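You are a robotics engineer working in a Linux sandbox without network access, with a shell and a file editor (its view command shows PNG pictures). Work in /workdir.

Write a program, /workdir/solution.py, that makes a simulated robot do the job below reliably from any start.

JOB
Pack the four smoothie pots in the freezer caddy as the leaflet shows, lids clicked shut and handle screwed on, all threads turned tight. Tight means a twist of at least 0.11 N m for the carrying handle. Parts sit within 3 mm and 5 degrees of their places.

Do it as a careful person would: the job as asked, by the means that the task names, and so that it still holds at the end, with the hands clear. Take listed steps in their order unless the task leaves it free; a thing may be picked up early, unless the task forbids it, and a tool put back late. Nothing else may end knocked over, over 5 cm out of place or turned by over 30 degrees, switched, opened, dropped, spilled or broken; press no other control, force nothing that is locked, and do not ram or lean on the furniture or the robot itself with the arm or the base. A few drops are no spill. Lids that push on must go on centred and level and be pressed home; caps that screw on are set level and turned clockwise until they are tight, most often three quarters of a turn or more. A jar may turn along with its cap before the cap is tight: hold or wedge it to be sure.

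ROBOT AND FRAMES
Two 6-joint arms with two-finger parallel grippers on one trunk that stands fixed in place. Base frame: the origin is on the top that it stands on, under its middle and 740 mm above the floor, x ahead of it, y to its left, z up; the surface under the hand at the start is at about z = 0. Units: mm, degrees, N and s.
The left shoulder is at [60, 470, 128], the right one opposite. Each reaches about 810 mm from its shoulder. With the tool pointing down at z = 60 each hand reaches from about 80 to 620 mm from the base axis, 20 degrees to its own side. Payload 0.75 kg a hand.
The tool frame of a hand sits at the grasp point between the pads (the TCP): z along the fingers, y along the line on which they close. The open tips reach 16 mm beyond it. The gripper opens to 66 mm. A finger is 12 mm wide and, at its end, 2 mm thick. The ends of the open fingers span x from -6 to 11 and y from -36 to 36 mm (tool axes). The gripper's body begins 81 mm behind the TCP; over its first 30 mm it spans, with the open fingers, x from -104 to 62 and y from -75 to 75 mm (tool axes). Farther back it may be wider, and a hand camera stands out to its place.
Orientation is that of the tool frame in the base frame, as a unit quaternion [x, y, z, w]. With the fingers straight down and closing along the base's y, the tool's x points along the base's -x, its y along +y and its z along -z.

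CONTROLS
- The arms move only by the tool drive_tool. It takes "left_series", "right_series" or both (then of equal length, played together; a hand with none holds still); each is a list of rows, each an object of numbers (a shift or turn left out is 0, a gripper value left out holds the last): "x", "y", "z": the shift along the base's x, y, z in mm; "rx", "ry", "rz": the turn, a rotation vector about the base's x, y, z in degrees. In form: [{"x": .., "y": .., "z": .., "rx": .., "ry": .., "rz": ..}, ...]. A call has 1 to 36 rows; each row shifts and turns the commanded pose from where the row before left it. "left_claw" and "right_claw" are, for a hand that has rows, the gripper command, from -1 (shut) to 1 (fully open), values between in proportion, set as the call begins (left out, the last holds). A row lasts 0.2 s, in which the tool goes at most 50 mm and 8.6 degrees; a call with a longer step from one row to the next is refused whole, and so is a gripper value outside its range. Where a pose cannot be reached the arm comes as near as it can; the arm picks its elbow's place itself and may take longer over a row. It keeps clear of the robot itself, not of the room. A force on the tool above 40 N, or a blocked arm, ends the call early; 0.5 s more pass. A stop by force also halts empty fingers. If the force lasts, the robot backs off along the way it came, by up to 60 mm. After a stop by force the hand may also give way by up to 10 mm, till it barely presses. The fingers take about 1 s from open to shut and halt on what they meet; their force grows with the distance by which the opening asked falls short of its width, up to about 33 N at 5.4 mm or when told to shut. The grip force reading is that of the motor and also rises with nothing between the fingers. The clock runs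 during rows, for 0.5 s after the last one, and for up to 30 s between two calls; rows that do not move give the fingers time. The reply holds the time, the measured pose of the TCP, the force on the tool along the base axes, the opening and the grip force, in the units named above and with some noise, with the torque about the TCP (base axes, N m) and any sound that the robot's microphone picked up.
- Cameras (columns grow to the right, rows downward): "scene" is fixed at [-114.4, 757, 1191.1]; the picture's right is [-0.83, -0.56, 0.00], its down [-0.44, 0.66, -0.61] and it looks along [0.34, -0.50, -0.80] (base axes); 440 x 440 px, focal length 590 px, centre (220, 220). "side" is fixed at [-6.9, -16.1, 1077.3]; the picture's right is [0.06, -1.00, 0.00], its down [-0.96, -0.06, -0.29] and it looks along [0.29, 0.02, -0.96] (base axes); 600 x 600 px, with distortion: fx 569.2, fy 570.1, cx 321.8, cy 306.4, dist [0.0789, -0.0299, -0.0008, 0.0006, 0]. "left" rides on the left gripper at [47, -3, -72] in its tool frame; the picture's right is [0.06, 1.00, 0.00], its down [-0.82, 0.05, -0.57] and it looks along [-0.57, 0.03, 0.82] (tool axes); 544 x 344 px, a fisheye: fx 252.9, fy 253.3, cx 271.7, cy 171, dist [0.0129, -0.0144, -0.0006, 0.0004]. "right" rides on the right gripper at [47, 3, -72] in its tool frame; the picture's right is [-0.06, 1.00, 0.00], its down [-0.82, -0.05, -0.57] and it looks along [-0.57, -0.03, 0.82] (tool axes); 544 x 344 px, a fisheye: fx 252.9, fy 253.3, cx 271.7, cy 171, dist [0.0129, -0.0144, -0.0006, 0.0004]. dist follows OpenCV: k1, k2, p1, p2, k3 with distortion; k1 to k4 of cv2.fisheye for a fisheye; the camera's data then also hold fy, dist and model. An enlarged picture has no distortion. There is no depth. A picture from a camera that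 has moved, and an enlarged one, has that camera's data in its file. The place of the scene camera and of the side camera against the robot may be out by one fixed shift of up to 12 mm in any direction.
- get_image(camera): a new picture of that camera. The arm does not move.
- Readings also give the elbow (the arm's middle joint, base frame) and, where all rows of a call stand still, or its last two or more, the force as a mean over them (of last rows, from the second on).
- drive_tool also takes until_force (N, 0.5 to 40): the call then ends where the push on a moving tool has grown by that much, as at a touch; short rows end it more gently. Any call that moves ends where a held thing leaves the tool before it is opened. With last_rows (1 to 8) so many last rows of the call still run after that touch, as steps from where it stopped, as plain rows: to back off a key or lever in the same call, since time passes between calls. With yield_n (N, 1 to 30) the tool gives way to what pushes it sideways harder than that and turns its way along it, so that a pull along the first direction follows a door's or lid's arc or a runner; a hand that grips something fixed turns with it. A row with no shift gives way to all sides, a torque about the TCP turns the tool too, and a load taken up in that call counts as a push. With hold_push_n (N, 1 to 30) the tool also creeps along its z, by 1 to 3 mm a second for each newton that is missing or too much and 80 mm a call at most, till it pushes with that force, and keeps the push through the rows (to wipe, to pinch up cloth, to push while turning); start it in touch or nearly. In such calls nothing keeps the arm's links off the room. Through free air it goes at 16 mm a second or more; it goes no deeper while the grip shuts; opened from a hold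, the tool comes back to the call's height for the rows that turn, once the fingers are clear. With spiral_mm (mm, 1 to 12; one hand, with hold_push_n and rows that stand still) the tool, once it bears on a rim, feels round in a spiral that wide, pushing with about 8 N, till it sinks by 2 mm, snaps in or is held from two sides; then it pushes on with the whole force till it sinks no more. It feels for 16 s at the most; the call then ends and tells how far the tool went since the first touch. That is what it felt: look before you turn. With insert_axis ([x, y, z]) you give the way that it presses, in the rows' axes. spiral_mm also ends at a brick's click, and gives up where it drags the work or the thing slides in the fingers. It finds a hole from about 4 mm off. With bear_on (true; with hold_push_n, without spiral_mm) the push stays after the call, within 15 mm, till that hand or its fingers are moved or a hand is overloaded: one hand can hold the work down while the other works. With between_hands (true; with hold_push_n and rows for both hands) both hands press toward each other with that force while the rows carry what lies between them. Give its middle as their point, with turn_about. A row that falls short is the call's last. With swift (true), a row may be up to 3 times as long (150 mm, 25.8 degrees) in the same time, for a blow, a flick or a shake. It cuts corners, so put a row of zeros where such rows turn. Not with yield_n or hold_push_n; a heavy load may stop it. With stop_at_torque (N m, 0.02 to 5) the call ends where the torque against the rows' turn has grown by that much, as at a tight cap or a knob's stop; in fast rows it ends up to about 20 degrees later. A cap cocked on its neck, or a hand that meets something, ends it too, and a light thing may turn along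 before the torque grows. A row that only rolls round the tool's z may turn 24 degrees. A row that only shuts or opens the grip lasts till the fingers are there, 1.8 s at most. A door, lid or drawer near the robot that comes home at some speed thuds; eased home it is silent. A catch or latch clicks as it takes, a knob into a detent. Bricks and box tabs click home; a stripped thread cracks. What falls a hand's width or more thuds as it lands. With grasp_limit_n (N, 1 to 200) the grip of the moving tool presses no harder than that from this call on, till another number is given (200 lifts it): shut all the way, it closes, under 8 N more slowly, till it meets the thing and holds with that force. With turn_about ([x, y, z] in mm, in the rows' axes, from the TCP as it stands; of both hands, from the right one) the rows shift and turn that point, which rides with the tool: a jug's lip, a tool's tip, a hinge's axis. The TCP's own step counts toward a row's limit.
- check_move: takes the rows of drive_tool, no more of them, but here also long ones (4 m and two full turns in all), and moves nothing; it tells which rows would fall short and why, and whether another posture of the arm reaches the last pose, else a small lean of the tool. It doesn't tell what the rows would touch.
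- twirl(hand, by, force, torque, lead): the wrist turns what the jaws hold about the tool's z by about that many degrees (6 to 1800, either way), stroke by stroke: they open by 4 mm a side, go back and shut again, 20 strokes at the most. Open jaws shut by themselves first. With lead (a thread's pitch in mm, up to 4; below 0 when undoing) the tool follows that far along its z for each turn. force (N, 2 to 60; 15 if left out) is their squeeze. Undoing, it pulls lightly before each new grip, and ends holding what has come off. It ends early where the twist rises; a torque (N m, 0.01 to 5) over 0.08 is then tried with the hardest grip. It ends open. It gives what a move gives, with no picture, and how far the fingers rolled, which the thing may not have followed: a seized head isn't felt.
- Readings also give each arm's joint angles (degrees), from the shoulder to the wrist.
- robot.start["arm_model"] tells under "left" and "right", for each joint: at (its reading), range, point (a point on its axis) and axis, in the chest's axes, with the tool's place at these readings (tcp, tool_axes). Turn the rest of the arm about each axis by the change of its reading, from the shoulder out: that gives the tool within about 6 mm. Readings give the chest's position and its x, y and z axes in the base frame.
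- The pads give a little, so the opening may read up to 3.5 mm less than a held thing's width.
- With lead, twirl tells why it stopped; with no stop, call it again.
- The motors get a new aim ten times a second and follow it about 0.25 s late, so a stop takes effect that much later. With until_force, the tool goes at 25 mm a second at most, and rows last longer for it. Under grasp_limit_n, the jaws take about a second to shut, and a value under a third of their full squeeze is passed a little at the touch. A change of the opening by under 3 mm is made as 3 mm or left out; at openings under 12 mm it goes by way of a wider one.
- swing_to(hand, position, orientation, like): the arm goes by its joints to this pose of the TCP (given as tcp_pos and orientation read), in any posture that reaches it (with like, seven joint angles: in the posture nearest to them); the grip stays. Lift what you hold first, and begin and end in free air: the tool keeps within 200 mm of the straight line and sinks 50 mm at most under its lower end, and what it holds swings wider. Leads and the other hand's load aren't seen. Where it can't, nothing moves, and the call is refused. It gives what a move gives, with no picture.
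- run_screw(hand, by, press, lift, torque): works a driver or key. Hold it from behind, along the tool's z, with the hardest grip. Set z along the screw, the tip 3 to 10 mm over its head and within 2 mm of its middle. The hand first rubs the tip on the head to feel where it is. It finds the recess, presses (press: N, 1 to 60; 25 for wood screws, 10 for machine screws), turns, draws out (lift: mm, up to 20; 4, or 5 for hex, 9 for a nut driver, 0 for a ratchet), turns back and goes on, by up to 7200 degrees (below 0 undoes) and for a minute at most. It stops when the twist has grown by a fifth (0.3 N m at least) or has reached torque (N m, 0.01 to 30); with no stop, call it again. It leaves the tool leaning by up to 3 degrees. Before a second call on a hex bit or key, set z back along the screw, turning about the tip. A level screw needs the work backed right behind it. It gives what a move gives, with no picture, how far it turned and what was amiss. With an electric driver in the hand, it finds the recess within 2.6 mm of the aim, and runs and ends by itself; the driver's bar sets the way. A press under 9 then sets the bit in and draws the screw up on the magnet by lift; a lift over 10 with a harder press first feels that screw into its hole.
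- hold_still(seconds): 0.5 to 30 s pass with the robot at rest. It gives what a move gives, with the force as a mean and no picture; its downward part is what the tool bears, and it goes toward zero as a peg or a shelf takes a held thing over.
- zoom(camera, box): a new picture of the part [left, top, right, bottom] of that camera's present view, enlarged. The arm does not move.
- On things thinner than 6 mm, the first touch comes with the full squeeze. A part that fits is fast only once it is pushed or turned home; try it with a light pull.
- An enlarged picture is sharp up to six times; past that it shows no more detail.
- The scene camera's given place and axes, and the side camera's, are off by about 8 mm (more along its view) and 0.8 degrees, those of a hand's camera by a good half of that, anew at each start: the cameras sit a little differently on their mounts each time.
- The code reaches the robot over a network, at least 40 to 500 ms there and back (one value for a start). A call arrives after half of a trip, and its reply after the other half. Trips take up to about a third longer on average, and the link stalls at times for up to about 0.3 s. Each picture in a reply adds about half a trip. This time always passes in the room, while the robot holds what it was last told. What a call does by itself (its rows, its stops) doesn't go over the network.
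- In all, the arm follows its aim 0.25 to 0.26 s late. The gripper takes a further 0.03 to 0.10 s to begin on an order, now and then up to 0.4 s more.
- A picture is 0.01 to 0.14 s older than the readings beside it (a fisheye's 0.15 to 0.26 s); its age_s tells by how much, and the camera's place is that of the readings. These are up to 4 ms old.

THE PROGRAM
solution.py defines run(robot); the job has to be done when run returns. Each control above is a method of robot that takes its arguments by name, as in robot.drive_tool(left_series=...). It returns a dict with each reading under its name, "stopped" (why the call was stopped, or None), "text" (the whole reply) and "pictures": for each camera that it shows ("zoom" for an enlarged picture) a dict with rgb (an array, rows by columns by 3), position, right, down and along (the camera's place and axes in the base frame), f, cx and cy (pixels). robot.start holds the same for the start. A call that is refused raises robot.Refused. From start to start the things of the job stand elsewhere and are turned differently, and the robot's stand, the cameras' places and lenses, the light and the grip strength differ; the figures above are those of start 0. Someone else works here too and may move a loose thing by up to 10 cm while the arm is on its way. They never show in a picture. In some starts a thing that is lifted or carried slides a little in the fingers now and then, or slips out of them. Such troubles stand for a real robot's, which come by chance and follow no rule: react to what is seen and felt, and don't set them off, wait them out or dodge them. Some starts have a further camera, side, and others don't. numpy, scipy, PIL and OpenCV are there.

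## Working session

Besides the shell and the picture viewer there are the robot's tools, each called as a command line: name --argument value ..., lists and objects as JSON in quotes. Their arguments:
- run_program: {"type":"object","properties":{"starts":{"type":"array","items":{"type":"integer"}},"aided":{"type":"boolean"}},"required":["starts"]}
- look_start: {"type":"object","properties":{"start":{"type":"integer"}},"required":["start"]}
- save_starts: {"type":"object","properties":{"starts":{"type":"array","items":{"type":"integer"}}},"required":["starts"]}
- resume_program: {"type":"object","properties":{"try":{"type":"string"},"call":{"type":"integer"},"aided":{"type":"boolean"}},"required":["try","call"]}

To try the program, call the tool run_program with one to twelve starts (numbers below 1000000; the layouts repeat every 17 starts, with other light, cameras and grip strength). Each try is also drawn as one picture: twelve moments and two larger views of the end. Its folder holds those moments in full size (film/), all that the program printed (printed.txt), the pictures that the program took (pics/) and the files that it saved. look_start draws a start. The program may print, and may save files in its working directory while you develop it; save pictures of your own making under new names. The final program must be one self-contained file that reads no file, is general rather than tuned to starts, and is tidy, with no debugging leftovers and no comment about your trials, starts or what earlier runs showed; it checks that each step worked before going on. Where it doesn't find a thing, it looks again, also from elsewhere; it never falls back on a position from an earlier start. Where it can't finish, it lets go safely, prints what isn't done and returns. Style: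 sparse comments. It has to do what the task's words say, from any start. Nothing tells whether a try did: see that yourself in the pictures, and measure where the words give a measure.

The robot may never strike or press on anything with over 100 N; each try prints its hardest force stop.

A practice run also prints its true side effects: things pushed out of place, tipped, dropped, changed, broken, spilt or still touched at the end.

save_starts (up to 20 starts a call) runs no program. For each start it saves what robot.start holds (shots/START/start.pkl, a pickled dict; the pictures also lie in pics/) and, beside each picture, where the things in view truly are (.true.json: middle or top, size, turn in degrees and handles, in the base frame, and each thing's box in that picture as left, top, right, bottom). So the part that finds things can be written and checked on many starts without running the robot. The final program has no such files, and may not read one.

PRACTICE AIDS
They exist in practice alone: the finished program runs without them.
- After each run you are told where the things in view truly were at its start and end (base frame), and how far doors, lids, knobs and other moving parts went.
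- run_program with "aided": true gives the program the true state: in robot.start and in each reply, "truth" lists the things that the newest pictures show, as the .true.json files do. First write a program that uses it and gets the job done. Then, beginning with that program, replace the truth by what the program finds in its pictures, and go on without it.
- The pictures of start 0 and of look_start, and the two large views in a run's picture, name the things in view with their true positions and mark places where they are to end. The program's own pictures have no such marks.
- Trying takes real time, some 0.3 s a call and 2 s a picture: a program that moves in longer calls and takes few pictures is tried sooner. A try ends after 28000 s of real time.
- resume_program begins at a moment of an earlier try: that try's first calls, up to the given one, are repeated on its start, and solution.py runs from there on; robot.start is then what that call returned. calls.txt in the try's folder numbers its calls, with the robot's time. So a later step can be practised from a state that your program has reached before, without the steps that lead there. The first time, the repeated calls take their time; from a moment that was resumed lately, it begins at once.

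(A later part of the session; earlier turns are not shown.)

```bash
cd /workdir; cat src/e_fit.py src/f_room.py
```

```text
# ---------------------------------------------------------------- measuring things

POT_INSIDE = 24.0
POT_FLOOR = 2.5


def outline(kind, pose, view):
    """Points of the part, in its own frame, that show as edges; their pixels and normals."""
    camera = inverse(view.pose) @ pose
    hulls, found = [], []
    for piece in kind.pieces:
        uv = view.pixels(carry(camera, piece))
        order = cv2.convexHull(uv.astype(np.float32), returnPoints=False)[:, 0]
        hulls.append((piece[order], uv[order]))
    for points, uv in hulls:
        sides = np.roll(uv, -1, 0) - uv
        ends = np.r_[0, np.cumsum(norm(sides) + 1e-9)]
        marks = (np.arange(64) + 0.5) / 64 * ends[-1]
        i = np.searchsorted(ends, marks) - 1
        share = ((marks - ends[i]) / np.diff(ends)[i])[:, None]
        points = points[i] * (1 - share) + np.roll(points, -1, 0)[i] * share
        at = view.pixels(carry(camera, points))
        normals = unit(np.c_[sides[i, 1], -sides[i, 0]])
        normals *= np.sign(((at - uv.mean(0)) * normals).sum(1))[:, None]
        shown = np.ones(len(at), bool)
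        for _, other in hulls:
            if other is not uv:
                border = other.astype(np.float32)
                shown &= [cv2.pointPolygonTest(border, tuple(map(float, p)), True) < -2 for p in at]
        found.append((points[shown], at[shown], normals[shown]))
    if kind is POT:
        ring = circle(1, 0, 32)
        for radius, z in ((kind.radius, kind.half), (POT_INSIDE, kind.half), (POT_INSIDE, POT_FLOOR - kind.half)):
            points, away = ring * radius + UP * z, ring @ pose[:3, :3].T
            found.append((points, *outward(view, carry(pose, points), np.cross(pose[:3, 2], away), away)))
    return [np.concatenate(part) for part in zip(*found)]


def edge_image(kind, view):
    """The picture as this kind's edges show best in it."""
    weights = (0.5, 0.5, 2.0) if kind is POT else (1, 1, 1.2) if kind in (LID, BANANA) else (1, 1, 0.5)
    if weights not in view.weighted:
        view.weighted[weights] = cv2.GaussianBlur(view.tones * np.float32(weights), (0, 0), 0.9)
    return view.weighted[weights]


def scale_at(view, point):
    """Pixels to a millimetre."""
    return view.data["f"] / norm(point - view.pose[:3, 3])


def slide(kind, view, pose, reach):
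    """Shifts the part across the line of sight, by up to reach mm, to where its outline suits best."""
    _, uv, normals = outline(kind, pose, view)
    scale, sight = scale_at(view, pose[:3, 3]), unit(pose[:3, 3] - view.pose[:3, 3])
    steps, change = slopes(edge_image(kind, view), view.free, uv, normals, 1.6 * reach * scale, max(0.9, 0.2 * scale))
    change = ndimage.gaussian_filter1d(change / (change + (0.008 if kind is POT else 0.02)), 0.8 * scale, axis=1)
    across = swing(view.pose[:3, 2], sight) @ view.pose[:3, :2]
    shifts = ground((0, 0), reach, 0.5, 0)[..., :2].reshape(-1, 2)
    in_picture = view.project(pose[:3, 3] + across.T) - view.project(pose[:3, 3])
    cells = np.clip(((shifts @ in_picture @ normals.T - steps[0]) * 2).round().astype(int), 0, len(steps) - 1)
    suits = change[np.arange(len(uv)), cells].mean(1) - 0.02 * (norm(shifts) / reach) ** 2
    return moved(pose, across @ shifts[suits.argmax()]), suits.max()


def fit(kind, views, pose, spread=(10, 10, 10, 20, 20, 20), axes=np.eye(3), reaches=(1.6, 1.2, 0.8, 0.5), first=None):
    """The part's pose as the views show it, and the share of its outline that agrees.

    spread tells how far the pose may be from the first, in mm and degrees along and about the axes.
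    """
    images, first = [edge_image(kind, view) for view in views], pose if first is None else first
    for reach in reaches:
        matches, count = [], 0
        for view, image in zip(views, images):
            points, uv, normals = outline(kind, pose, view)
            scale = scale_at(view, pose[:3, 3])
            edge, good = find_edges(image, view.free, uv, normals, max(reach * scale, 2), 0.003 if kind is POT else 0.008,
                                    max(0.9, reach * scale / 8))
            count += (sample(view.free, uv[None]) > 0.99).sum()
            matches.append((view, points[good], edge[good], normals[good] / scale))
        if sum(len(m[1]) for m in matches) < 15:
            return first, 0.0

        def misfit(v):
            trial = moved(pose, v[:3], v[3:])
            return np.concatenate([((view.project(carry(trial, points)) - edge) * normals).sum(1)
                                   for view, points, edge, normals in matches])

        v = np.zeros(6)
        jac = np.array([misfit(0.05 * e) - misfit(v) for e in np.eye(6)]).T / 0.05
        hold = np.kron(np.eye(2), axes.T) / np.array(spread)[:, None]
        start, drift = misfit(v), hold @ difference(pose, first)
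        for soft in reach * np.array([1, 0.6, 0.4, 0.3, 0.25, 0.25]):
            weight = 1 / (1 + ((start + jac @ v) / soft) ** 2) / (0.3 + 0.25 * reach) ** 2
            v = -np.linalg.solve(jac.T * weight @ jac + hold.T @ hold, jac.T * weight @ start + hold.T @ drift)
        gaps, pose = misfit(v), moved(pose, v[:3], v[3:])
    return pose, float(np.exp(-0.5 * (gaps / 0.25) ** 2).sum() / max(count, 30))


def rested(kind, rot, place, floor):
    """The pose of a part that is turned like this and touches a floor at this height."""
    return frame(rot, (*place[:2], floor - (kind.cloud @ rot[2]).min()))


def tilt_of(pose):
    return angle_between(pose[:3, 2], UP)


def agreement(kind, views, pose):
    """The share of the outline that agrees when each view may be a little off, and the colour inside it."""
    shares = []
    for view in views:
        own, share = fit(kind, [view], pose, (0.15, 0.15, 0.15, 0.3, 0.3, 0.3), reaches=(1, 0.5))
        if kind.colour:
            inner = np.concatenate([piece.mean(0) + 0.75 * (piece - piece.mean(0)) for piece in kind.pieces])
            uv = view.project(carry(own, inner[None]))
            tone = sample(view.tones, uv)[sample(view.free, uv) > 0.99]
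            share *= len(tone) and min(1.0, 4 * float(likeness(kind, np.median(tone, 0))))
        shares.append(share)
    return float(np.mean(shares))


def seeded_end(kind, views, pose):
    """1 or -1 for the end of a slice that has the ring of seeds; 0 if neither end shows."""
    facing, end, view = max(((end * pose[:3, 2] @ unit(view.pose[:3, 3] - pose[:3, 3] - end * kind.half * pose[:3, 2]), end, view)
                             for view in views for end in (1, -1)), key=lambda item: item[0])
    if facing < 0.25:
        return 0
    rings = np.array([circle(radius, end * kind.half, 180) for radius in np.arange(5.5, 9, 0.25)])
    grey = sample(view.rgb[..., 1].astype(np.float32), view.project(carry(pose, rings))).min(0)
    specks = grey < 0.85 * ndimage.grey_closing(grey, 15, mode="wrap")
    return end if specks.mean() > 0.1 else -end


def handle_guesses(view, place, base):
    grid = ground(place, 120, 2, base + 18)
    blue = likeness(HANDLE, sample(view.tones, view.project(grid))) * sample(view.free, view.project(grid)) > 0.4
    labels, count = ndimage.label(ndimage.binary_closing(blue, iterations=2))
    if not count:
        return []
    points = grid[labels == 1 + np.bincount(labels.ravel())[1:].argmax()]
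    way = np.linalg.svd(points - points.mean(0), full_matrices=False)[2][0]
    along = (points - points.mean(0)) @ way
    middle = points.mean(0) + way * (along.min() + along.max()) / 2
    return [rested(HANDLE, yawed(bearing(way) + flip) @ turn([0, tilt, 0]), middle, base + floor)
            for flip in (0, 180) for tilt, floor in ((85, 0), (85, 8), (78, 0), (72, 0), (92, 0))]


def locate(kind, views, place, floors=(0, 8)):
    """The pose of a loose part near this place, however it lies, and how well that agrees."""
    spins = range(0, 90, 15) if kind.square else (0,)
    tilts = (8, 15) if kind in (POT, LID) else (14, 25)
    upright = [rested(kind, yawed(spin), place, floor) for spin in spins for floor in floors]
    tilted = [rested(kind, turn(yawed(way)[0] * tilt) @ yawed(spin), place, floors[0])
              for way in range(0, 360, 45) for tilt in tilts for spin in spins[::2]]
    lying = [rested(kind, yawed(way) @ turn([0, 127 if kind is STRAWBERRY else 90, 0]), place, floor)
             for way in range(0, 360 if kind is STRAWBERRY else 180, 15) for floor in floors if not kind.square]
    if kind is HANDLE:
        tilted, lying = handle_guesses(views[0], place, floors[0]), []
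    results = [(0.0, upright[0])]
    for guesses in (upright, tilted, lying):
        for pose, _ in sorted((slide(kind, views[0], guess, 8) for guess in guesses), key=lambda r: -r[1])[:4]:
            pose = fit(kind, views[:1], pose, (4, 4, 3, 8, 8, 10), reaches=(4, 3, 2) if kind is HANDLE else (1.6, 1.2))[0]
            if len(views) > 1:
                pose = fit(kind, views, pose, reaches=(2.5, 1.6))[0]
            pose = fit(kind, views, pose)[0]
            lowest = carry(pose, kind.cloud)[:, 2].min()
            results.append((agreement(kind, views, pose) - 0.04 * max(abs(lowest - floors).min() - 4, 0), pose))
        if max(r[0] for r in results) > 0.8 and kind is not STRAWBERRY:
            break
    share, pose = max(results, key=lambda r: r[0])
    return pose, share


# ---------------------------------------------------------------- room to move

LEAFLET_HALF, LEAFLET_TOP, LEAFLET_SLOPE = 208.0, 275.0, 0.44
BOARD = 8.0
MIDDLE, SPAN, CELL = np.array([280.0, 0.0]), 630.0, 2.5
STAND = [(0, 0, 50, 130), (-30, 0, 45, 900)] + [(60, y, *size) for y in (-470, 470) for size in ((112, 6), (73, 80), (42, 160))]


def spot_leaflet(views):
    """The middle of the leaflet's lower edge, from where pale paper meets the wooden top."""
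    rim = np.r_[block([0], np.linspace(-200, 200, 30), [0]),
                [(LEAFLET_SLOPE * z, y, z) for y in (-LEAFLET_HALF, LEAFLET_HALF) for z in range(10, 110, 12)]]
    inward = np.r_[np.tile([3, 0, 7], (30, 1)), np.tile([0, 7, 0], (9, 1)), np.tile([0, -7, 0], (9, 1))]
    places = block(np.arange(380, 600, 4), np.arange(-130, 131, 6), [0])
    total, weight = 0, 0
    for view in views:
        tone, free = view.tones, view.free
        pale = np.clip(1.5 - (tone[..., 0] - tone[..., 1]) / 0.15, 0, 1) * (view.rgb.max(2) > 90)
        inner, outer = (view.project(places[:, None] + rim + way * inward) for way in (1, -1))
        seen = sample(free, inner) * sample(free, outer) / norm(places[:, None] + rim - view.pose[:3, 3]) ** 2
        total = total + seen * (sample(pale.astype(np.float32), inner) - sample(pale.astype(np.float32), outer))
        weight = weight + seen
    score = (total / (weight + 4e-6)).mean(1)
    return places[score.argmax()], score.max()


def bare_top(views):
    """A map of where the wooden top shows, free of the tray and the board."""
    grid = ground(MIDDLE, SPAN, CELL, 0)
    warmth = np.zeros(grid.shape[:2], np.float32)
    for view in views:
        uv = view.project(grid)
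        tone = cv2.blur(sample(view.tones, uv), (2, 2))
        near = (norm(grid[..., :2] - view.pose[:2, 3]) < 1.2 * view.pose[2, 3]) & (sample(view.free, uv) > 0.99)
        warmth = np.maximum(warmth, near * np.minimum(tone[..., 0], -tone[..., 1]))
    return ndimage.binary_opening(warmth > 0.55 * np.median(warmth[warmth > 0.08]), iterations=2)


@lru_cache
def hand_points(width):
    """Points over the fingers, the gripper's body and the wrist, in the tool frame."""
    points = []
    for side in (-1, 1):
        rings = finger_points(width, side).reshape(4, 2, 2, 3)
        rings = np.concatenate([rings, rings.mean(1, keepdims=True)], 1).reshape(4, 6, 3)
        points += [(a + t * (b - a)) for a, b in zip(rings, rings[1:]) for t in np.arange(6) / 6]
    body = block(np.linspace(-104, 62, 9), np.linspace(-75, 75, 8), [-81, -125])
    return np.concatenate(points + [body, block([-45, 45], [-45, 45], [-180, -235])])


class Thing:
    """A part: where it is, how it sits in a hand, and which well it has gone to."""

    def __init__(self, kind, place):
        self.kind, self.well = kind, None
        self.held = self.gripped = self.grip = self.origin = None
        self.assume(place)

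    def assume(self, place):
        self.pose = frame(pos=(*place[:2], 20 if self.kind is HANDLE else 6 + self.kind.half))
        self.measured = False

    @property
    def at(self):
        return self.pose[:3, 3]

    @property
    def cloud(self):
        return carry(self.pose, self.kind.cloud)

    def columns(self):
        """Upright columns (x, y, radius, top) that hold the thing."""
        axis, half, radius = self.pose[:3, 2], self.kind.half, self.kind.radius * (1.3 if self.kind.square else 1)
        if self.kind is HANDLE and not self.measured:
            return [(*self.at[:2], 30, 110), (*self.at[:2], 100, 45)]
        ends = [self.at + axis * half * t for t in ((1,) if axis[2] > 0.999 else (-1, -0.5, 0, 0.5, 1))]
        return [(*end[:2], radius, end[2] + radius * norm(axis[:2])) for end in ends]


class Room:
    """What stands where."""

    def __init__(self):
        self.caddy, self.things, self.bare = None, [], None
        self.leaflet, self.leaflet_half = np.array([435.0, 0, 0]), LEAFLET_HALF + 70

    def set_caddy(self, pose):
        pose = frame(yawed(bearing(pose[:3, 0])), pose[:3, 3] * [1, 1, 0])
        for thing in self.things:
            if thing.well:
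                thing.pose = pose @ inverse(self.caddy) @ thing.pose
        self.caddy = pose

    def on_caddy(self, points, margin=0):
        return abs(carry(inverse(self.caddy), points)[..., :2]).max(-1) < 95 + margin

    def in_well(self, well):
        return [thing for thing in self.things if thing.well == well]

    def gap(self, points, but=()):
        """How far these points stay from all things; below 0 where they are in one."""
        columns = np.array(STAND + [c for thing in self.things if thing not in but for c in thing.columns()])
        beside = norm(points[:, None, :2] - columns[:, :2]) - columns[:, 2]
        gaps = [np.maximum(beside, points[:, 2:] - columns[:, 3]).min()]
        local = points - self.leaflet
        front = (LEAFLET_SLOPE * local[:, 2] - local[:, 0]) / np.hypot(1, LEAFLET_SLOPE) - 4
        gaps.append(np.max([front, abs(local[:, 1]) - self.leaflet_half - 8, local[:, 2] - LEAFLET_TOP - 15], 0).min())
        if self.caddy is not None:
            local = carry(inverse(self.caddy), points)
            gaps.append(np.maximum(abs(local[:, :2]).max(1) - 95, local[:, 2] - DECK).min())
        return min(gaps)

    def floor(self, points):
        """The height of the top, or of the tray or board, under these points."""
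        cells = np.clip(((points[:, :2] - MIDDLE + SPAN) / CELL).round().astype(int), 0, len(self.bare) - 1)
        return np.where(self.bare[cells[:, 0], cells[:, 1]], 0.0, BOARD)

    def off_limits(self, points):
        """Where no loose part is looked for."""
        x, y = points[..., 0], points[..., 1]
        out = (x < -90) | (x > 700) | (abs(y) > 640) | (np.hypot(x, y) < 55) | (np.hypot(x - 60, abs(y) - 470) < 100)
        return out | (x > self.leaflet[0] - 8) & (abs(y - self.leaflet[1]) < self.leaflet_half + 5)

    def clearings(self, but):
        """Places on the bare top with room round them for setting a part down."""
        places = block(np.arange(70, 561, 35), np.arange(-490, 491, 35), [0])
        return [place for place in places[~self.off_limits(places)]
                if not self.floor(place + np.r_[circle(40, 0, 16), circle(20, 0, 8)]).any()
                and self.gap(place[None], [but]) > 55]
```

```bash
cd /workdir; cat src/g_setup.py src/h_find.py src/i_hands.py
```

```text
# ---------------------------------------------------------------- getting ready

class Setup:
    """Moves the arms clear of things and calibrates them on the caddy."""

    def __init__(self, robot):
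        self.robot, self.room = robot, Room()
        self.arms = [Arm(robot, side) for side in ("left", "right")]
        self.active = None

    def nearest(self, point):
        return min(self.arms, key=lambda arm: norm(point[:2] - arm.shoulder[:2]))

    def leaned(self, arm, pose, pivot, most=24):
        """The pose, leaned outward about the pivot as far as the arm's reach demands."""
        axis = np.cross(unit((pivot - arm.shoulder) * [1, 1, 0]), UP)
        for lean in range(0, most + 1, 2):
            trial = frame(turn(axis * lean), pivot) @ frame(pos=-pivot) @ pose
            if arm.solve(trial) is not None:
                return trial
        return None

    def raised(self, arm, pose, height, inward=0):
        """The pose at this height or above, leaned and drawn in or out till it can be reached."""
        out = unit((pose[:3, 3] - arm.shoulder) * [1, 1, 0])
        pivot = [0, 0, TIP] if arm.load is None else carry(arm.load.held, [0, 0, -arm.load.kind.half])
        for shift in (0, -15, 15, -30, 30, -50, 50, -80, 80):
            trial = moved(pose, UP * max(height - pose[2, 3], 0) + (shift - inward) * out)
            trial = self.leaned(arm, trial, carry(trial, pivot), 14)
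            if trial is not None:
                return trial
        raise Trouble("a pose is out of the %s arm's reach" % arm.side)

    def rise(self, arm, by, speed=15.0, claw=None):
        arm.go(self.raised(arm, arm.pose, arm.pose[2, 3] + by), speed, claw)

    def way(self, arm, goal, claw):
        """Poses that lead up as far as is needed, across, and down to the goal; None if there is no free way."""
        load, now = arm.load, arm.pose
        cloud = hand_points(round(max(arm.width, claw or 0)))
        if load is not None:
            cloud = np.r_[cloud, carry(load.held, load.kind.cloud[::4])]
        lowest = 30 if load is not None or norm((goal - now)[:2, 3]) < 70 else 85
        for inward, height in product((0, 50, 120), np.arange(min(now[2, 3], goal[2, 3]), 340, 15)):
            stops = [self.raised(arm, pose, height) if pose[2, 3] < height - 8 else pose for pose in (now, goal)]
            if inward:
                stops[1:1] = [self.raised(arm, pose, height, inward) for pose in stops]
            joints = [arm.q if pose is now else arm.solve(pose) for pose in stops]
            clouds = (carry(arm.true_pose(q), cloud) for leg in zip(joints, joints[1:]) for q in arm.route(*leg, 20))
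            if all(self.room.gap(points, [load]) > 11 and points[:, 2].min() > lowest for points in clouds):
                return [pose for pose in stops if pose is not now and pose is not goal]
        return None

    def travel(self, arm, goal, claw=None):
        if self.active not in (None, arm):
            self.park(self.active)
        self.active = arm
        stops = None if arm.solve(goal) is None else self.way(arm, goal, claw)
        if stops is None:
            raise Trouble("there is no free way for the %s arm" % arm.side)
        for pose in stops + [goal]:
            rise = pose[2, 3] - arm.pose[2, 3]
            across = norm((pose - arm.pose)[:2, 3]) > 0.5 * abs(rise)
            arm.go(pose, 35 if across else 25 if rise > 0 else 18, claw if across or pose is goal else None, 2 * (pose is goal))

    def park(self, arm):
        self.active = None
        self.travel(arm, arm.posed([250, arm.sign * 370, 230]))
        self.active = None

    def face(self, arm, point, distance, slant=0.0, yaw=0.0):
        """Brings the camera to where the point shows well, as near to this slant and yaw as may be."""
        tries = [(abs(more) + 0.3 * abs(aside) + 0.2 * back, slant + more, yaw + aside, distance + back)
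                 for more in range(-32, 49, 8) for aside in (0, -30, 30, -60, 60) for back in (0, 40, 80)]
        for _, slant, yaw, distance in sorted(tries):
            pose = arm.posed(point, yaw, slant - 18)
            ray = pose[:3, :3] @ turn([0, -18, 0]) @ UP
            pose[:3, 3] = point - ray * distance - pose[:3, :3] @ arm.mount[:3, 3]
            points = carry(pose, hand_points(OPEN))
            if points[:, 2].min() > 45 and self.room.gap(points) > 18 and arm.solve(pose) is not None:
                self.travel(arm, pose, OPEN)
                return True
        return False

    def find_caddy(self):
        for arm in self.arms:
            for x, y in ((230, 150), (150, 190), (320, 170)):
                self.travel(arm, arm.posed([x, arm.sign * y, 230], 0, 15), OPEN)
                pose, score = spot_caddy(arm.look(), (300, 0), 280)
                log("caddy spotted", round(score, 2), pose[:3, 3])  #dev
                if score > 0.25:
                    return self.room.set_caddy(pose)
        raise Trouble("the caddy was not found")

    def calibrate(self):
        for arm in self.arms:
            self.park(arm)
        self.find_caddy()
        sightings = []
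        for arm in self.arms:
            centre, views, tints = self.room.caddy[:3, 3] + UP * DECK, [], []
            for yaw, slant, distance in ((0, 32, 250), (45, 22, 230), (-45, 22, 230),
                                         (0, 12, 210), (25, 42, 290), (-25, 42, 290)):
                if self.face(arm, centre, distance, slant, yaw):
                    views.append(arm.look(box=[140, 0, 404, 264]))
            arm.find_fingertips(views)
            for view in map(arm.placed, views):
                pose, count, _ = fit_caddy(view, spot_caddy(view, centre, 170)[0])
                if count > 80:
                    sightings.append((arm, view.q, inverse(view.pose) @ pose))
                    tints.append(chroma(sample(view.rgb, view.project(carry(pose, circle(18, DECK, 16)[None])))[0]))
            if len(tints) < 3:
                raise Trouble("the %s hand's camera does not show the caddy well" % arm.side)
            arm.cast = np.median(np.concatenate(tints), 0) - DECK_TINT
        caddy, worst = calibrate(sightings)
        log("calibrated", worst, caddy[:3, 3])  #dev
        if np.sort(worst)[-2] > 8:
            raise Trouble("the caddy moved while it was measured")
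        self.room.set_caddy(caddy)

    def see_caddy(self, view, reaches=(10, 6, 4, 3)):
        """Brings the caddy's pose up to date from a view; gives its pose in that view, or None."""
        hidden = [thing.cloud for thing in self.room.things if thing.kind is not POT and (thing.well or thing.held is not None)]
        caddy, count, possible = fit_caddy(view, self.room.caddy, reaches, 0.3, hidden)
        log("  caddy", count, possible, difference(caddy, self.room.caddy))  #dev
        if count < max(45, 0.35 * possible):
            return None
        self.room.set_caddy(caddy)
        return caddy

    def check_caddy(self, arm):
        for lost in (False, True):
            if lost:
                self.find_caddy()
            self.face(arm, self.room.caddy[:3, 3] + UP * DECK, 260, 25)
            if self.see_caddy(arm.look(box=[140, 0, 404, 264]), (25, 14, 8, 4, 3)) is not None:
                return
        raise Trouble("the caddy was not found")


class Finder(Setup):
    """Finds the loose parts and measures how they lie."""

    def wide_views(self, arm, points):
        return [arm.look() for point in points if self.face(arm, point, 290)]

    def survey(self):
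        stations = ((190, 0), (190, -50), (190, -100), (340, -95), (340, -65),
                    (480, -55), (480, -30), (340, -35), (340, -5), (480, -5))
        return [view for arm in self.arms[::-1] for view in self.wide_views(
            arm, [arm.shoulder * [1, 1, 0] + yawed(arm.sign * way) @ [reach, 0, 0] for reach, way in stations])]

    def taken(self, points, kind, but=None):
        """Where no new part of this kind can be."""
        out = self.room.off_limits(points) | self.room.on_caddy(points, 7)
        for other in self.room.things:
            if other is not but and (other.kind is kind or kind is POT):
                out |= norm(points[..., :2] - other.at[:2]) < other.kind.radius + 20
        return out

    def take_stock(self):
        room, views = self.room, self.survey()
        room.leaflet, room.leaflet_half, room.bare = spot_leaflet(views)[0], LEAFLET_HALF, bare_top(views)
        found = spot([HANDLE, LID, *BLOCKS.values(), *FRUIT.values()], views, MIDDLE, SPAN, 3.0, lambda at: self.taken(at, None))
        room.things = [Thing(kind, place) for kind, places in found.items() for place, _ in places[:4 if kind is LID else 1]]
        places = spot([POT], views, MIDDLE, SPAN, 2.0, lambda at: self.taken(at, POT))[POT]
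        room.things += [Thing(POT, place) for place, _ in places[:4]]
        log("stock", [(t.kind.name, t.at[:2].round()) for t in room.things], [round(s, 2) for _, s in places])  #dev
        spare = [place for place, _ in places[4:]]
        for thing in room.things[:1] + room.things[-4:]:
            while not self.inspect(thing, brief=True):
                if thing.kind is not POT or not spare:
                    self.search(thing)
                    break
                thing.assume(spare.pop(0))

    def look_at(self, arm, thing, margin=16.0):
        bounds = thing.kind.cloud[::4] + margin * unit(thing.kind.cloud[::4])
        if not thing.measured:
            bounds = circle(thing.kind.radius + margin + (85 if thing.kind is HANDLE else 12), 0, 12)
        return arm.look(carry(thing.pose, bounds))

    def inspect(self, thing, brief=False):
        """Measures a loose part from two sides; tells whether it is there."""
        views, kind, arm = [], thing.kind, self.nearest(thing.at)
        floors = (DECK, WELL_FLOOR, RIM - 6) if self.room.on_caddy(thing.at) else (0, BOARD)
        for distance, slant, yaw in ((200, 22, -35), (150, 36, 35))[:1 if brief else 2]:
            if not self.face(arm, thing.at, distance + 70 * (kind is HANDLE), slant, yaw):
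                continue
            views.append(self.look_at(arm, thing, 40 if kind is HANDLE else 18))
            pose, share = locate(kind, views, thing.at, floors)
            log("  inspect", kind.name, round(share, 2), pose[:3, 3], "tilt", round(tilt_of(pose), 1), view=(kind, pose, views[-1]))  #dev
            if share < (0.3 if kind is HANDLE else 0.5):
                return False
            thing.pose, thing.measured = pose, True
        if views and tilt_of(thing.pose) < (9 if kind in (MANGO, STRAWBERRY) else 4):
            level = frame(swing(thing.pose[:3, 2], UP) @ thing.pose[:3, :3], thing.at)
            thing.pose = fit(kind, views, level, (5, 5, 5, 0.01, 0.01, 10))[0]
        if views and kind in (BANANA, KIWI) and tilt_of(thing.pose) > 60:
            self.find_top(arm, thing, views)
        return bool(views)

    def find_top(self, arm, thing, views):
        """Turns a lying slice's frame so that its z points out of the seeded end."""
        for yaw in (0, -80, 80):
            if seeded_end(thing.kind, views, thing.pose):
                break
            if self.face(arm, thing.at, 160, 45, yaw):
                views.append(self.look_at(arm, thing))
        if seeded_end(thing.kind, views, thing.pose) < 0:
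            thing.pose = thing.pose @ frame(turn([180, 0, 0]))

    def search(self, thing):
        """Looks for a part round the place where it was, then over the whole top."""
        kind, last = thing.kind, thing.at * [1, 1, 0]
        arm = self.nearest(last)
        out = unit((last - arm.shoulder) * [1, 1, 0])
        for far in (False, True):
            views = self.survey() if far else self.wide_views(arm, [last + yawed(way) @ out * 70 for way in (60, 180, 300)])
            centre, half = (MIDDLE, SPAN) if far else (last, 200)
            places = spot([kind], views, centre, half, 2.0, lambda at: self.taken(at, kind, thing))[kind]
            log("search", kind.name, far, [(p.round(), round(s, 2)) for p, s in places[:4]])  #dev
            for place, _ in places[:3]:
                thing.assume(place)
                if self.inspect(thing):
                    return
        thing.assume(last)
        raise Trouble("the %s was not found" % kind.name)


# ---------------------------------------------------------------- handling parts

PINCH = np.array([0.0, 0.0, 13.0])


class Grip:
    """Fingers that pinch a part across its axis and lean from it by so many degrees."""

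    def __init__(self, arm, kind, lean):
        self.arm, self.lean = arm, lean
        self.width, height, pinch = 2 * kind.radius, kind.half - kind.bite, PINCH
        if kind is HANDLE and lean:
            self.width, height = SHAFT, -12.0
        elif kind is HANDLE:
            pinch = carry(inverse(arm.flange), PINCH) * [1, 0, 1]
        self.opening = min(OPEN, self.width + 15)
        rot = turn([0, -lean, 0]) @ DOWN
        self.held = inverse(frame(rot, UP * height - rot @ pinch))


def spins(arm, kind, pose):
    """The poses that a part might as well have as this one."""
    if kind.square:
        return [pose @ frame(yawed(spin)) for spin in range(0, 360, 90)]
    tilt = tilt_of(pose)
    rot = yawed(bearing(pose[:3, 2]) if tilt > 1 else arm.azimuth(pose[:3, 3])) @ turn([0, tilt, 0])
    return [frame(rot @ yawed(spin), pose[:3, 3]) for spin in range(0, 360, 15 if tilt > 1 else 20)]


def least(options):
    return min(options, key=lambda option: option[0], default=(np.inf, None))


class Hands(Finder):
    """Plans grips, and picks up, carries and sets down single parts."""

    def strain(self, grip, pose, but, resting):
        """How awkward or tight it is to hold a part at this pose; infinite where it can't be done."""
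        arm, tool = grip.arm, pose @ inverse(grip.held)
        if tool[2, 2] > -0.4 or norm(carry(tool, WRIST) + UP * 12 - arm.shoulder) > 598:
            return np.inf
        points = carry(tool, hand_points(round(grip.opening)))
        above = points[:, 2] - np.maximum(self.room.floor(points), resting)
        gap = min(self.room.gap(points, but), above[hand_points(round(grip.opening))[:, 2] < -60].min())
        q = arm.solve(tool) if gap > 2 and above.min() > -5.5 else None
        if q is None:
            return np.inf
        return (max(14 - gap, 0) / 4 + max(1.5 - above.min(), 0) + max(65 - q[2], 0) ** 2 / 400 + max(q[2] - 150, 0) / 15
                + max(35 - q[4], 0) / 15 + abs(q[3]) / 100 + abs(q[5]) / 250)

    def best(self, grip, poses, but, resting=0.0):
        return least((self.strain(grip, pose, but, resting), pose) for pose in poses)

    def pick_strain(self, grip, thing, pose):
        return self.best(grip, spins(grip.arm, thing.kind, pose), [thing], carry(pose, thing.kind.cloud)[:, 2].min() - 1)

    def finishes(self, thing, target, well):
        """The grips with which a part can be brought to the target, as (strain, grip, its pose there)."""
        kind, options = thing.kind, []
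        for arm in self.arms:
            for lean in (0,) if kind is HANDLE else range(-24, 49, 8):
                grip, poses = Grip(arm, kind, lean), spins(arm, kind, self.room.caddy @ target)
                if kind is HANDLE:
                    strain = norm(self.room.caddy[:2, 3] - arm.shoulder[:2]) / 20 - 25
                    options += [(strain, grip, poses[0])] * int(strain < 4)
                    continue
                strain, pose = self.best(grip, poses, [thing] + self.room.in_well(well))
                options += [(strain + abs(lean) / 12, grip, pose)] * int(strain < np.inf)
        return sorted(options, key=lambda option: option[0])

    def plan_relay(self, thing, finishes):
        """The best way to stand a part on the bare top so that one of these grips can take it from there."""
        kind, starts = thing.kind, []
        leans = [lean for lean in range(-88, 89, 8) if kind is not HANDLE or not 0 < abs(lean) < 44]
        for grip in (Grip(arm, kind, lean) for arm in self.arms for lean in leans):
            strain, pose = self.pick_strain(grip, thing, thing.pose)
            starts += [(strain + abs(grip.lean) / 20, grip, pose)] * int(strain < np.inf)
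        starts.sort(key=lambda option: option[0])
        best, places = (np.inf,), self.room.clearings(thing)
        for last, final, _ in finishes[:1] + [f for f in finishes if f[1].arm is not finishes[0][1].arm][:1]:
            for first, grip, pose in starts[:6]:
                def remoteness(place):
                    return sum(abs(norm(place[:2] - g.arm.shoulder[:2]) - 400) for g in (grip, final)) + 0.2 * norm(place - thing.at)

                for place in sorted(places, key=remoteness)[:24:2]:
                    if first + last > best[0] - 1.5:
                        break
                    strain = first + last + self.pick_strain(final, thing, rested(kind, np.eye(3), place, 0))[0]
                    for tip in sorted({0, kind.rights // 2, kind.rights}):
                        if strain + tip / 7 < best[0] and abs(grip.lean) - tip < 62:
                            tipped = turn([0, np.sign(grip.lean) * tip, 0])
                            poses = [rested(kind, yawed(grip.arm.azimuth(place) + way) @ tipped, place, 0) for way in range(0, 360, 30)]
                            more, down = self.best(grip, poses, [thing])
                            best = least([best, (strain + tip / 7 + more, grip, pose, down)])
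        return best

    def fetch(self, thing, target, well=None):
        """Gets a part into a hand that can bring it to the target; gives the arm and the target, turned to suit."""
        for relays in range(4):
            if not self.inspect(thing):
                self.search(thing)
            finishes = self.finishes(thing, target, well)
            if not finishes:
                raise Trouble("no hand can reach the place for the %s" % thing.kind.name)
            direct = (np.inf,)
            for last, grip, end in finishes:
                if last < direct[0]:
                    first, pose = self.pick_strain(grip, thing, thing.pose)
                    direct = least([direct, (first + last, grip, pose, end)])
            penalty = 5 + 10 * relays
            relay = self.plan_relay(thing, finishes) if direct[0] > finishes[0][0] + penalty else (np.inf,)
            log("plan", thing.kind.name, "direct", direct[0], len(direct) > 1 and direct[1] and (direct[1].arm.side, direct[1].lean), "relay", relay[0], len(relay) > 1 and relay[1] and (relay[1].arm.side, relay[1].lean, relay[3][:3, 3], tilt_of(relay[3])))  #dev
            if direct[0] < relay[0] + penalty:
                _, grip, pose, end = direct
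                self.pick(grip, thing, pose)
                return grip.arm, inverse(self.room.caddy) @ end
            if relay[0] == np.inf:
                break
            _, grip, pose, down = relay
            self.pick(grip, thing, pose)
            self.set_down(grip.arm, down)
            thing.pose = rested(thing.kind, swing(down[:3, 2], UP) @ down[:3, :3], down[:3, 3], 0)
        raise Trouble("the %s can't be gripped where it lies" % thing.kind.name)

    def pick(self, grip, thing, pose):
        arm, kind, thing.pose = grip.arm, thing.kind, pose
        tool = pose @ inverse(grip.held)
        clear = min(thing.cloud[:, 2].max() - carry(tool, PINCH)[2], 26) + 8
        self.travel(arm, self.raised(arm, tool, tool[2, 3] + clear + 18), grip.opening)
        view = self.look_at(arm, thing, 12)
        pose, share = fit(kind, [view], slide(kind, view, pose, 4)[0], (2, 2, 1, 0.3, 0.3, 2), first=pose)
        log("  above", round(share, 2), difference(pose, thing.pose), view=(kind, pose, view))  #dev
        if share < (0.25 if kind is HANDLE else 0.4):
            raise Trouble("the %s is no longer where it was" % kind.name)
        thing.pose = thing.origin = pose
        tool = pose @ inverse(grip.held)
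        arm.settle(self.raised(arm, tool, tool[2, 3] + clear), 1.5, 3, 4)
        arm.go(moved(tool, UP * 2), 8)
        miss = arm.settle(tool, 0.9, 1.0, 6)
        if abs(miss[2]) > 4 or norm(miss[:2]) > 3:
            raise Trouble("the fingers do not get round the %s" % kind.name)
        arm.jaws(0, grasp_limit_n=kind.force)
        log("  gripped", miss, "w", arm.width, arm.q)  #dev
        if abs(arm.width + 2 - grip.width) > 5:
            raise Trouble("the %s is not between the fingers" % kind.name)
        held = inverse(arm.pose) @ pose
        arm.load, thing.grip = thing, grip
        thing.held = thing.gripped = frame(grip.held[:3, :3], held[:3, 3] * [1, 0, 1])
        self.rise(arm, 30)

    def in_hand(self, arm, view):
        """Measures how the load sits in the fingers, and whether it has slid in them."""
        thing, tool = arm.load, view.tool
        kind, first = thing.kind, tool @ thing.gripped
        swings = kind in (POT, LID, HANDLE)
        axes = tool[:3, :3] @ swing(UP, thing.gripped[:3, 3] - arm.mount[:3, 3])
        loose = (1, 0.3, 0.6, 1, 3, 1) if swings else (1, 0.3, 0.15 if kind is STRAWBERRY else 0.3, 0.3, 0.3, 1)
        pose, share = fit(kind, [view], first, loose, axes)
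        if share < 0.4 or norm((pose - first)[:3, 3]) > 1.5:
            pinch = carry(tool, PINCH)
            slid = [moved(frame(turn(tool[:3, 1] * pivot), pinch) @ frame(pos=-pinch) @ first, tool[:3, 0] * aside - UP * down)
                    for pivot in ((-12, -6, 0, 6, 12) if swings else (0,)) for aside in (-3, 0, 3) for down in (0, 2, 4, 6, 9)]
            for guess in sorted(slid, key=lambda guess: -slide(kind, view, guess, 1)[1])[:4]:
                other, better = fit(kind, [view], guess, loose, axes)
                if better > share + 0.1:
                    pose, share, thing.gripped = other, better, inverse(tool) @ other
                    log("  SLID", difference(pose, first))  #dev
        log("  in hand", round(share, 2), difference(inverse(tool) @ pose, thing.gripped), view=(kind, pose, view))  #dev
        if share < 0.3:
            raise Trouble("the %s does not sit right in the fingers" % kind.name)
        thing.pose, thing.held = pose, inverse(tool) @ pose

    def let_go(self, arm, width):
        """Opens the fingers to this width and draws the hand up."""
        thing, arm.load = arm.load, None
        thing.pose, thing.held = arm.pose @ thing.held, None
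        arm.jaws(min(width, OPEN))
        self.rise(arm, 14, 6)
        self.rise(arm, 25)

    def set_down(self, arm, pose):
        thing = arm.load
        tool = pose @ inverse(thing.held)
        self.travel(arm, self.raised(arm, tool, tool[2, 3] + 25))
        self.in_hand(arm, arm.look(box=[112, 0, 432, 320]))
        tool = pose @ inverse(thing.held)
        arm.go(moved(tool, UP * 4), 8)
        miss = arm.settle(tool, 2.5, 1.0, 5)
        log("  set down", miss, arm.q)  #dev
        self.let_go(arm, 2 * thing.kind.radius + (20 if thing.kind is HANDLE else 12))
```

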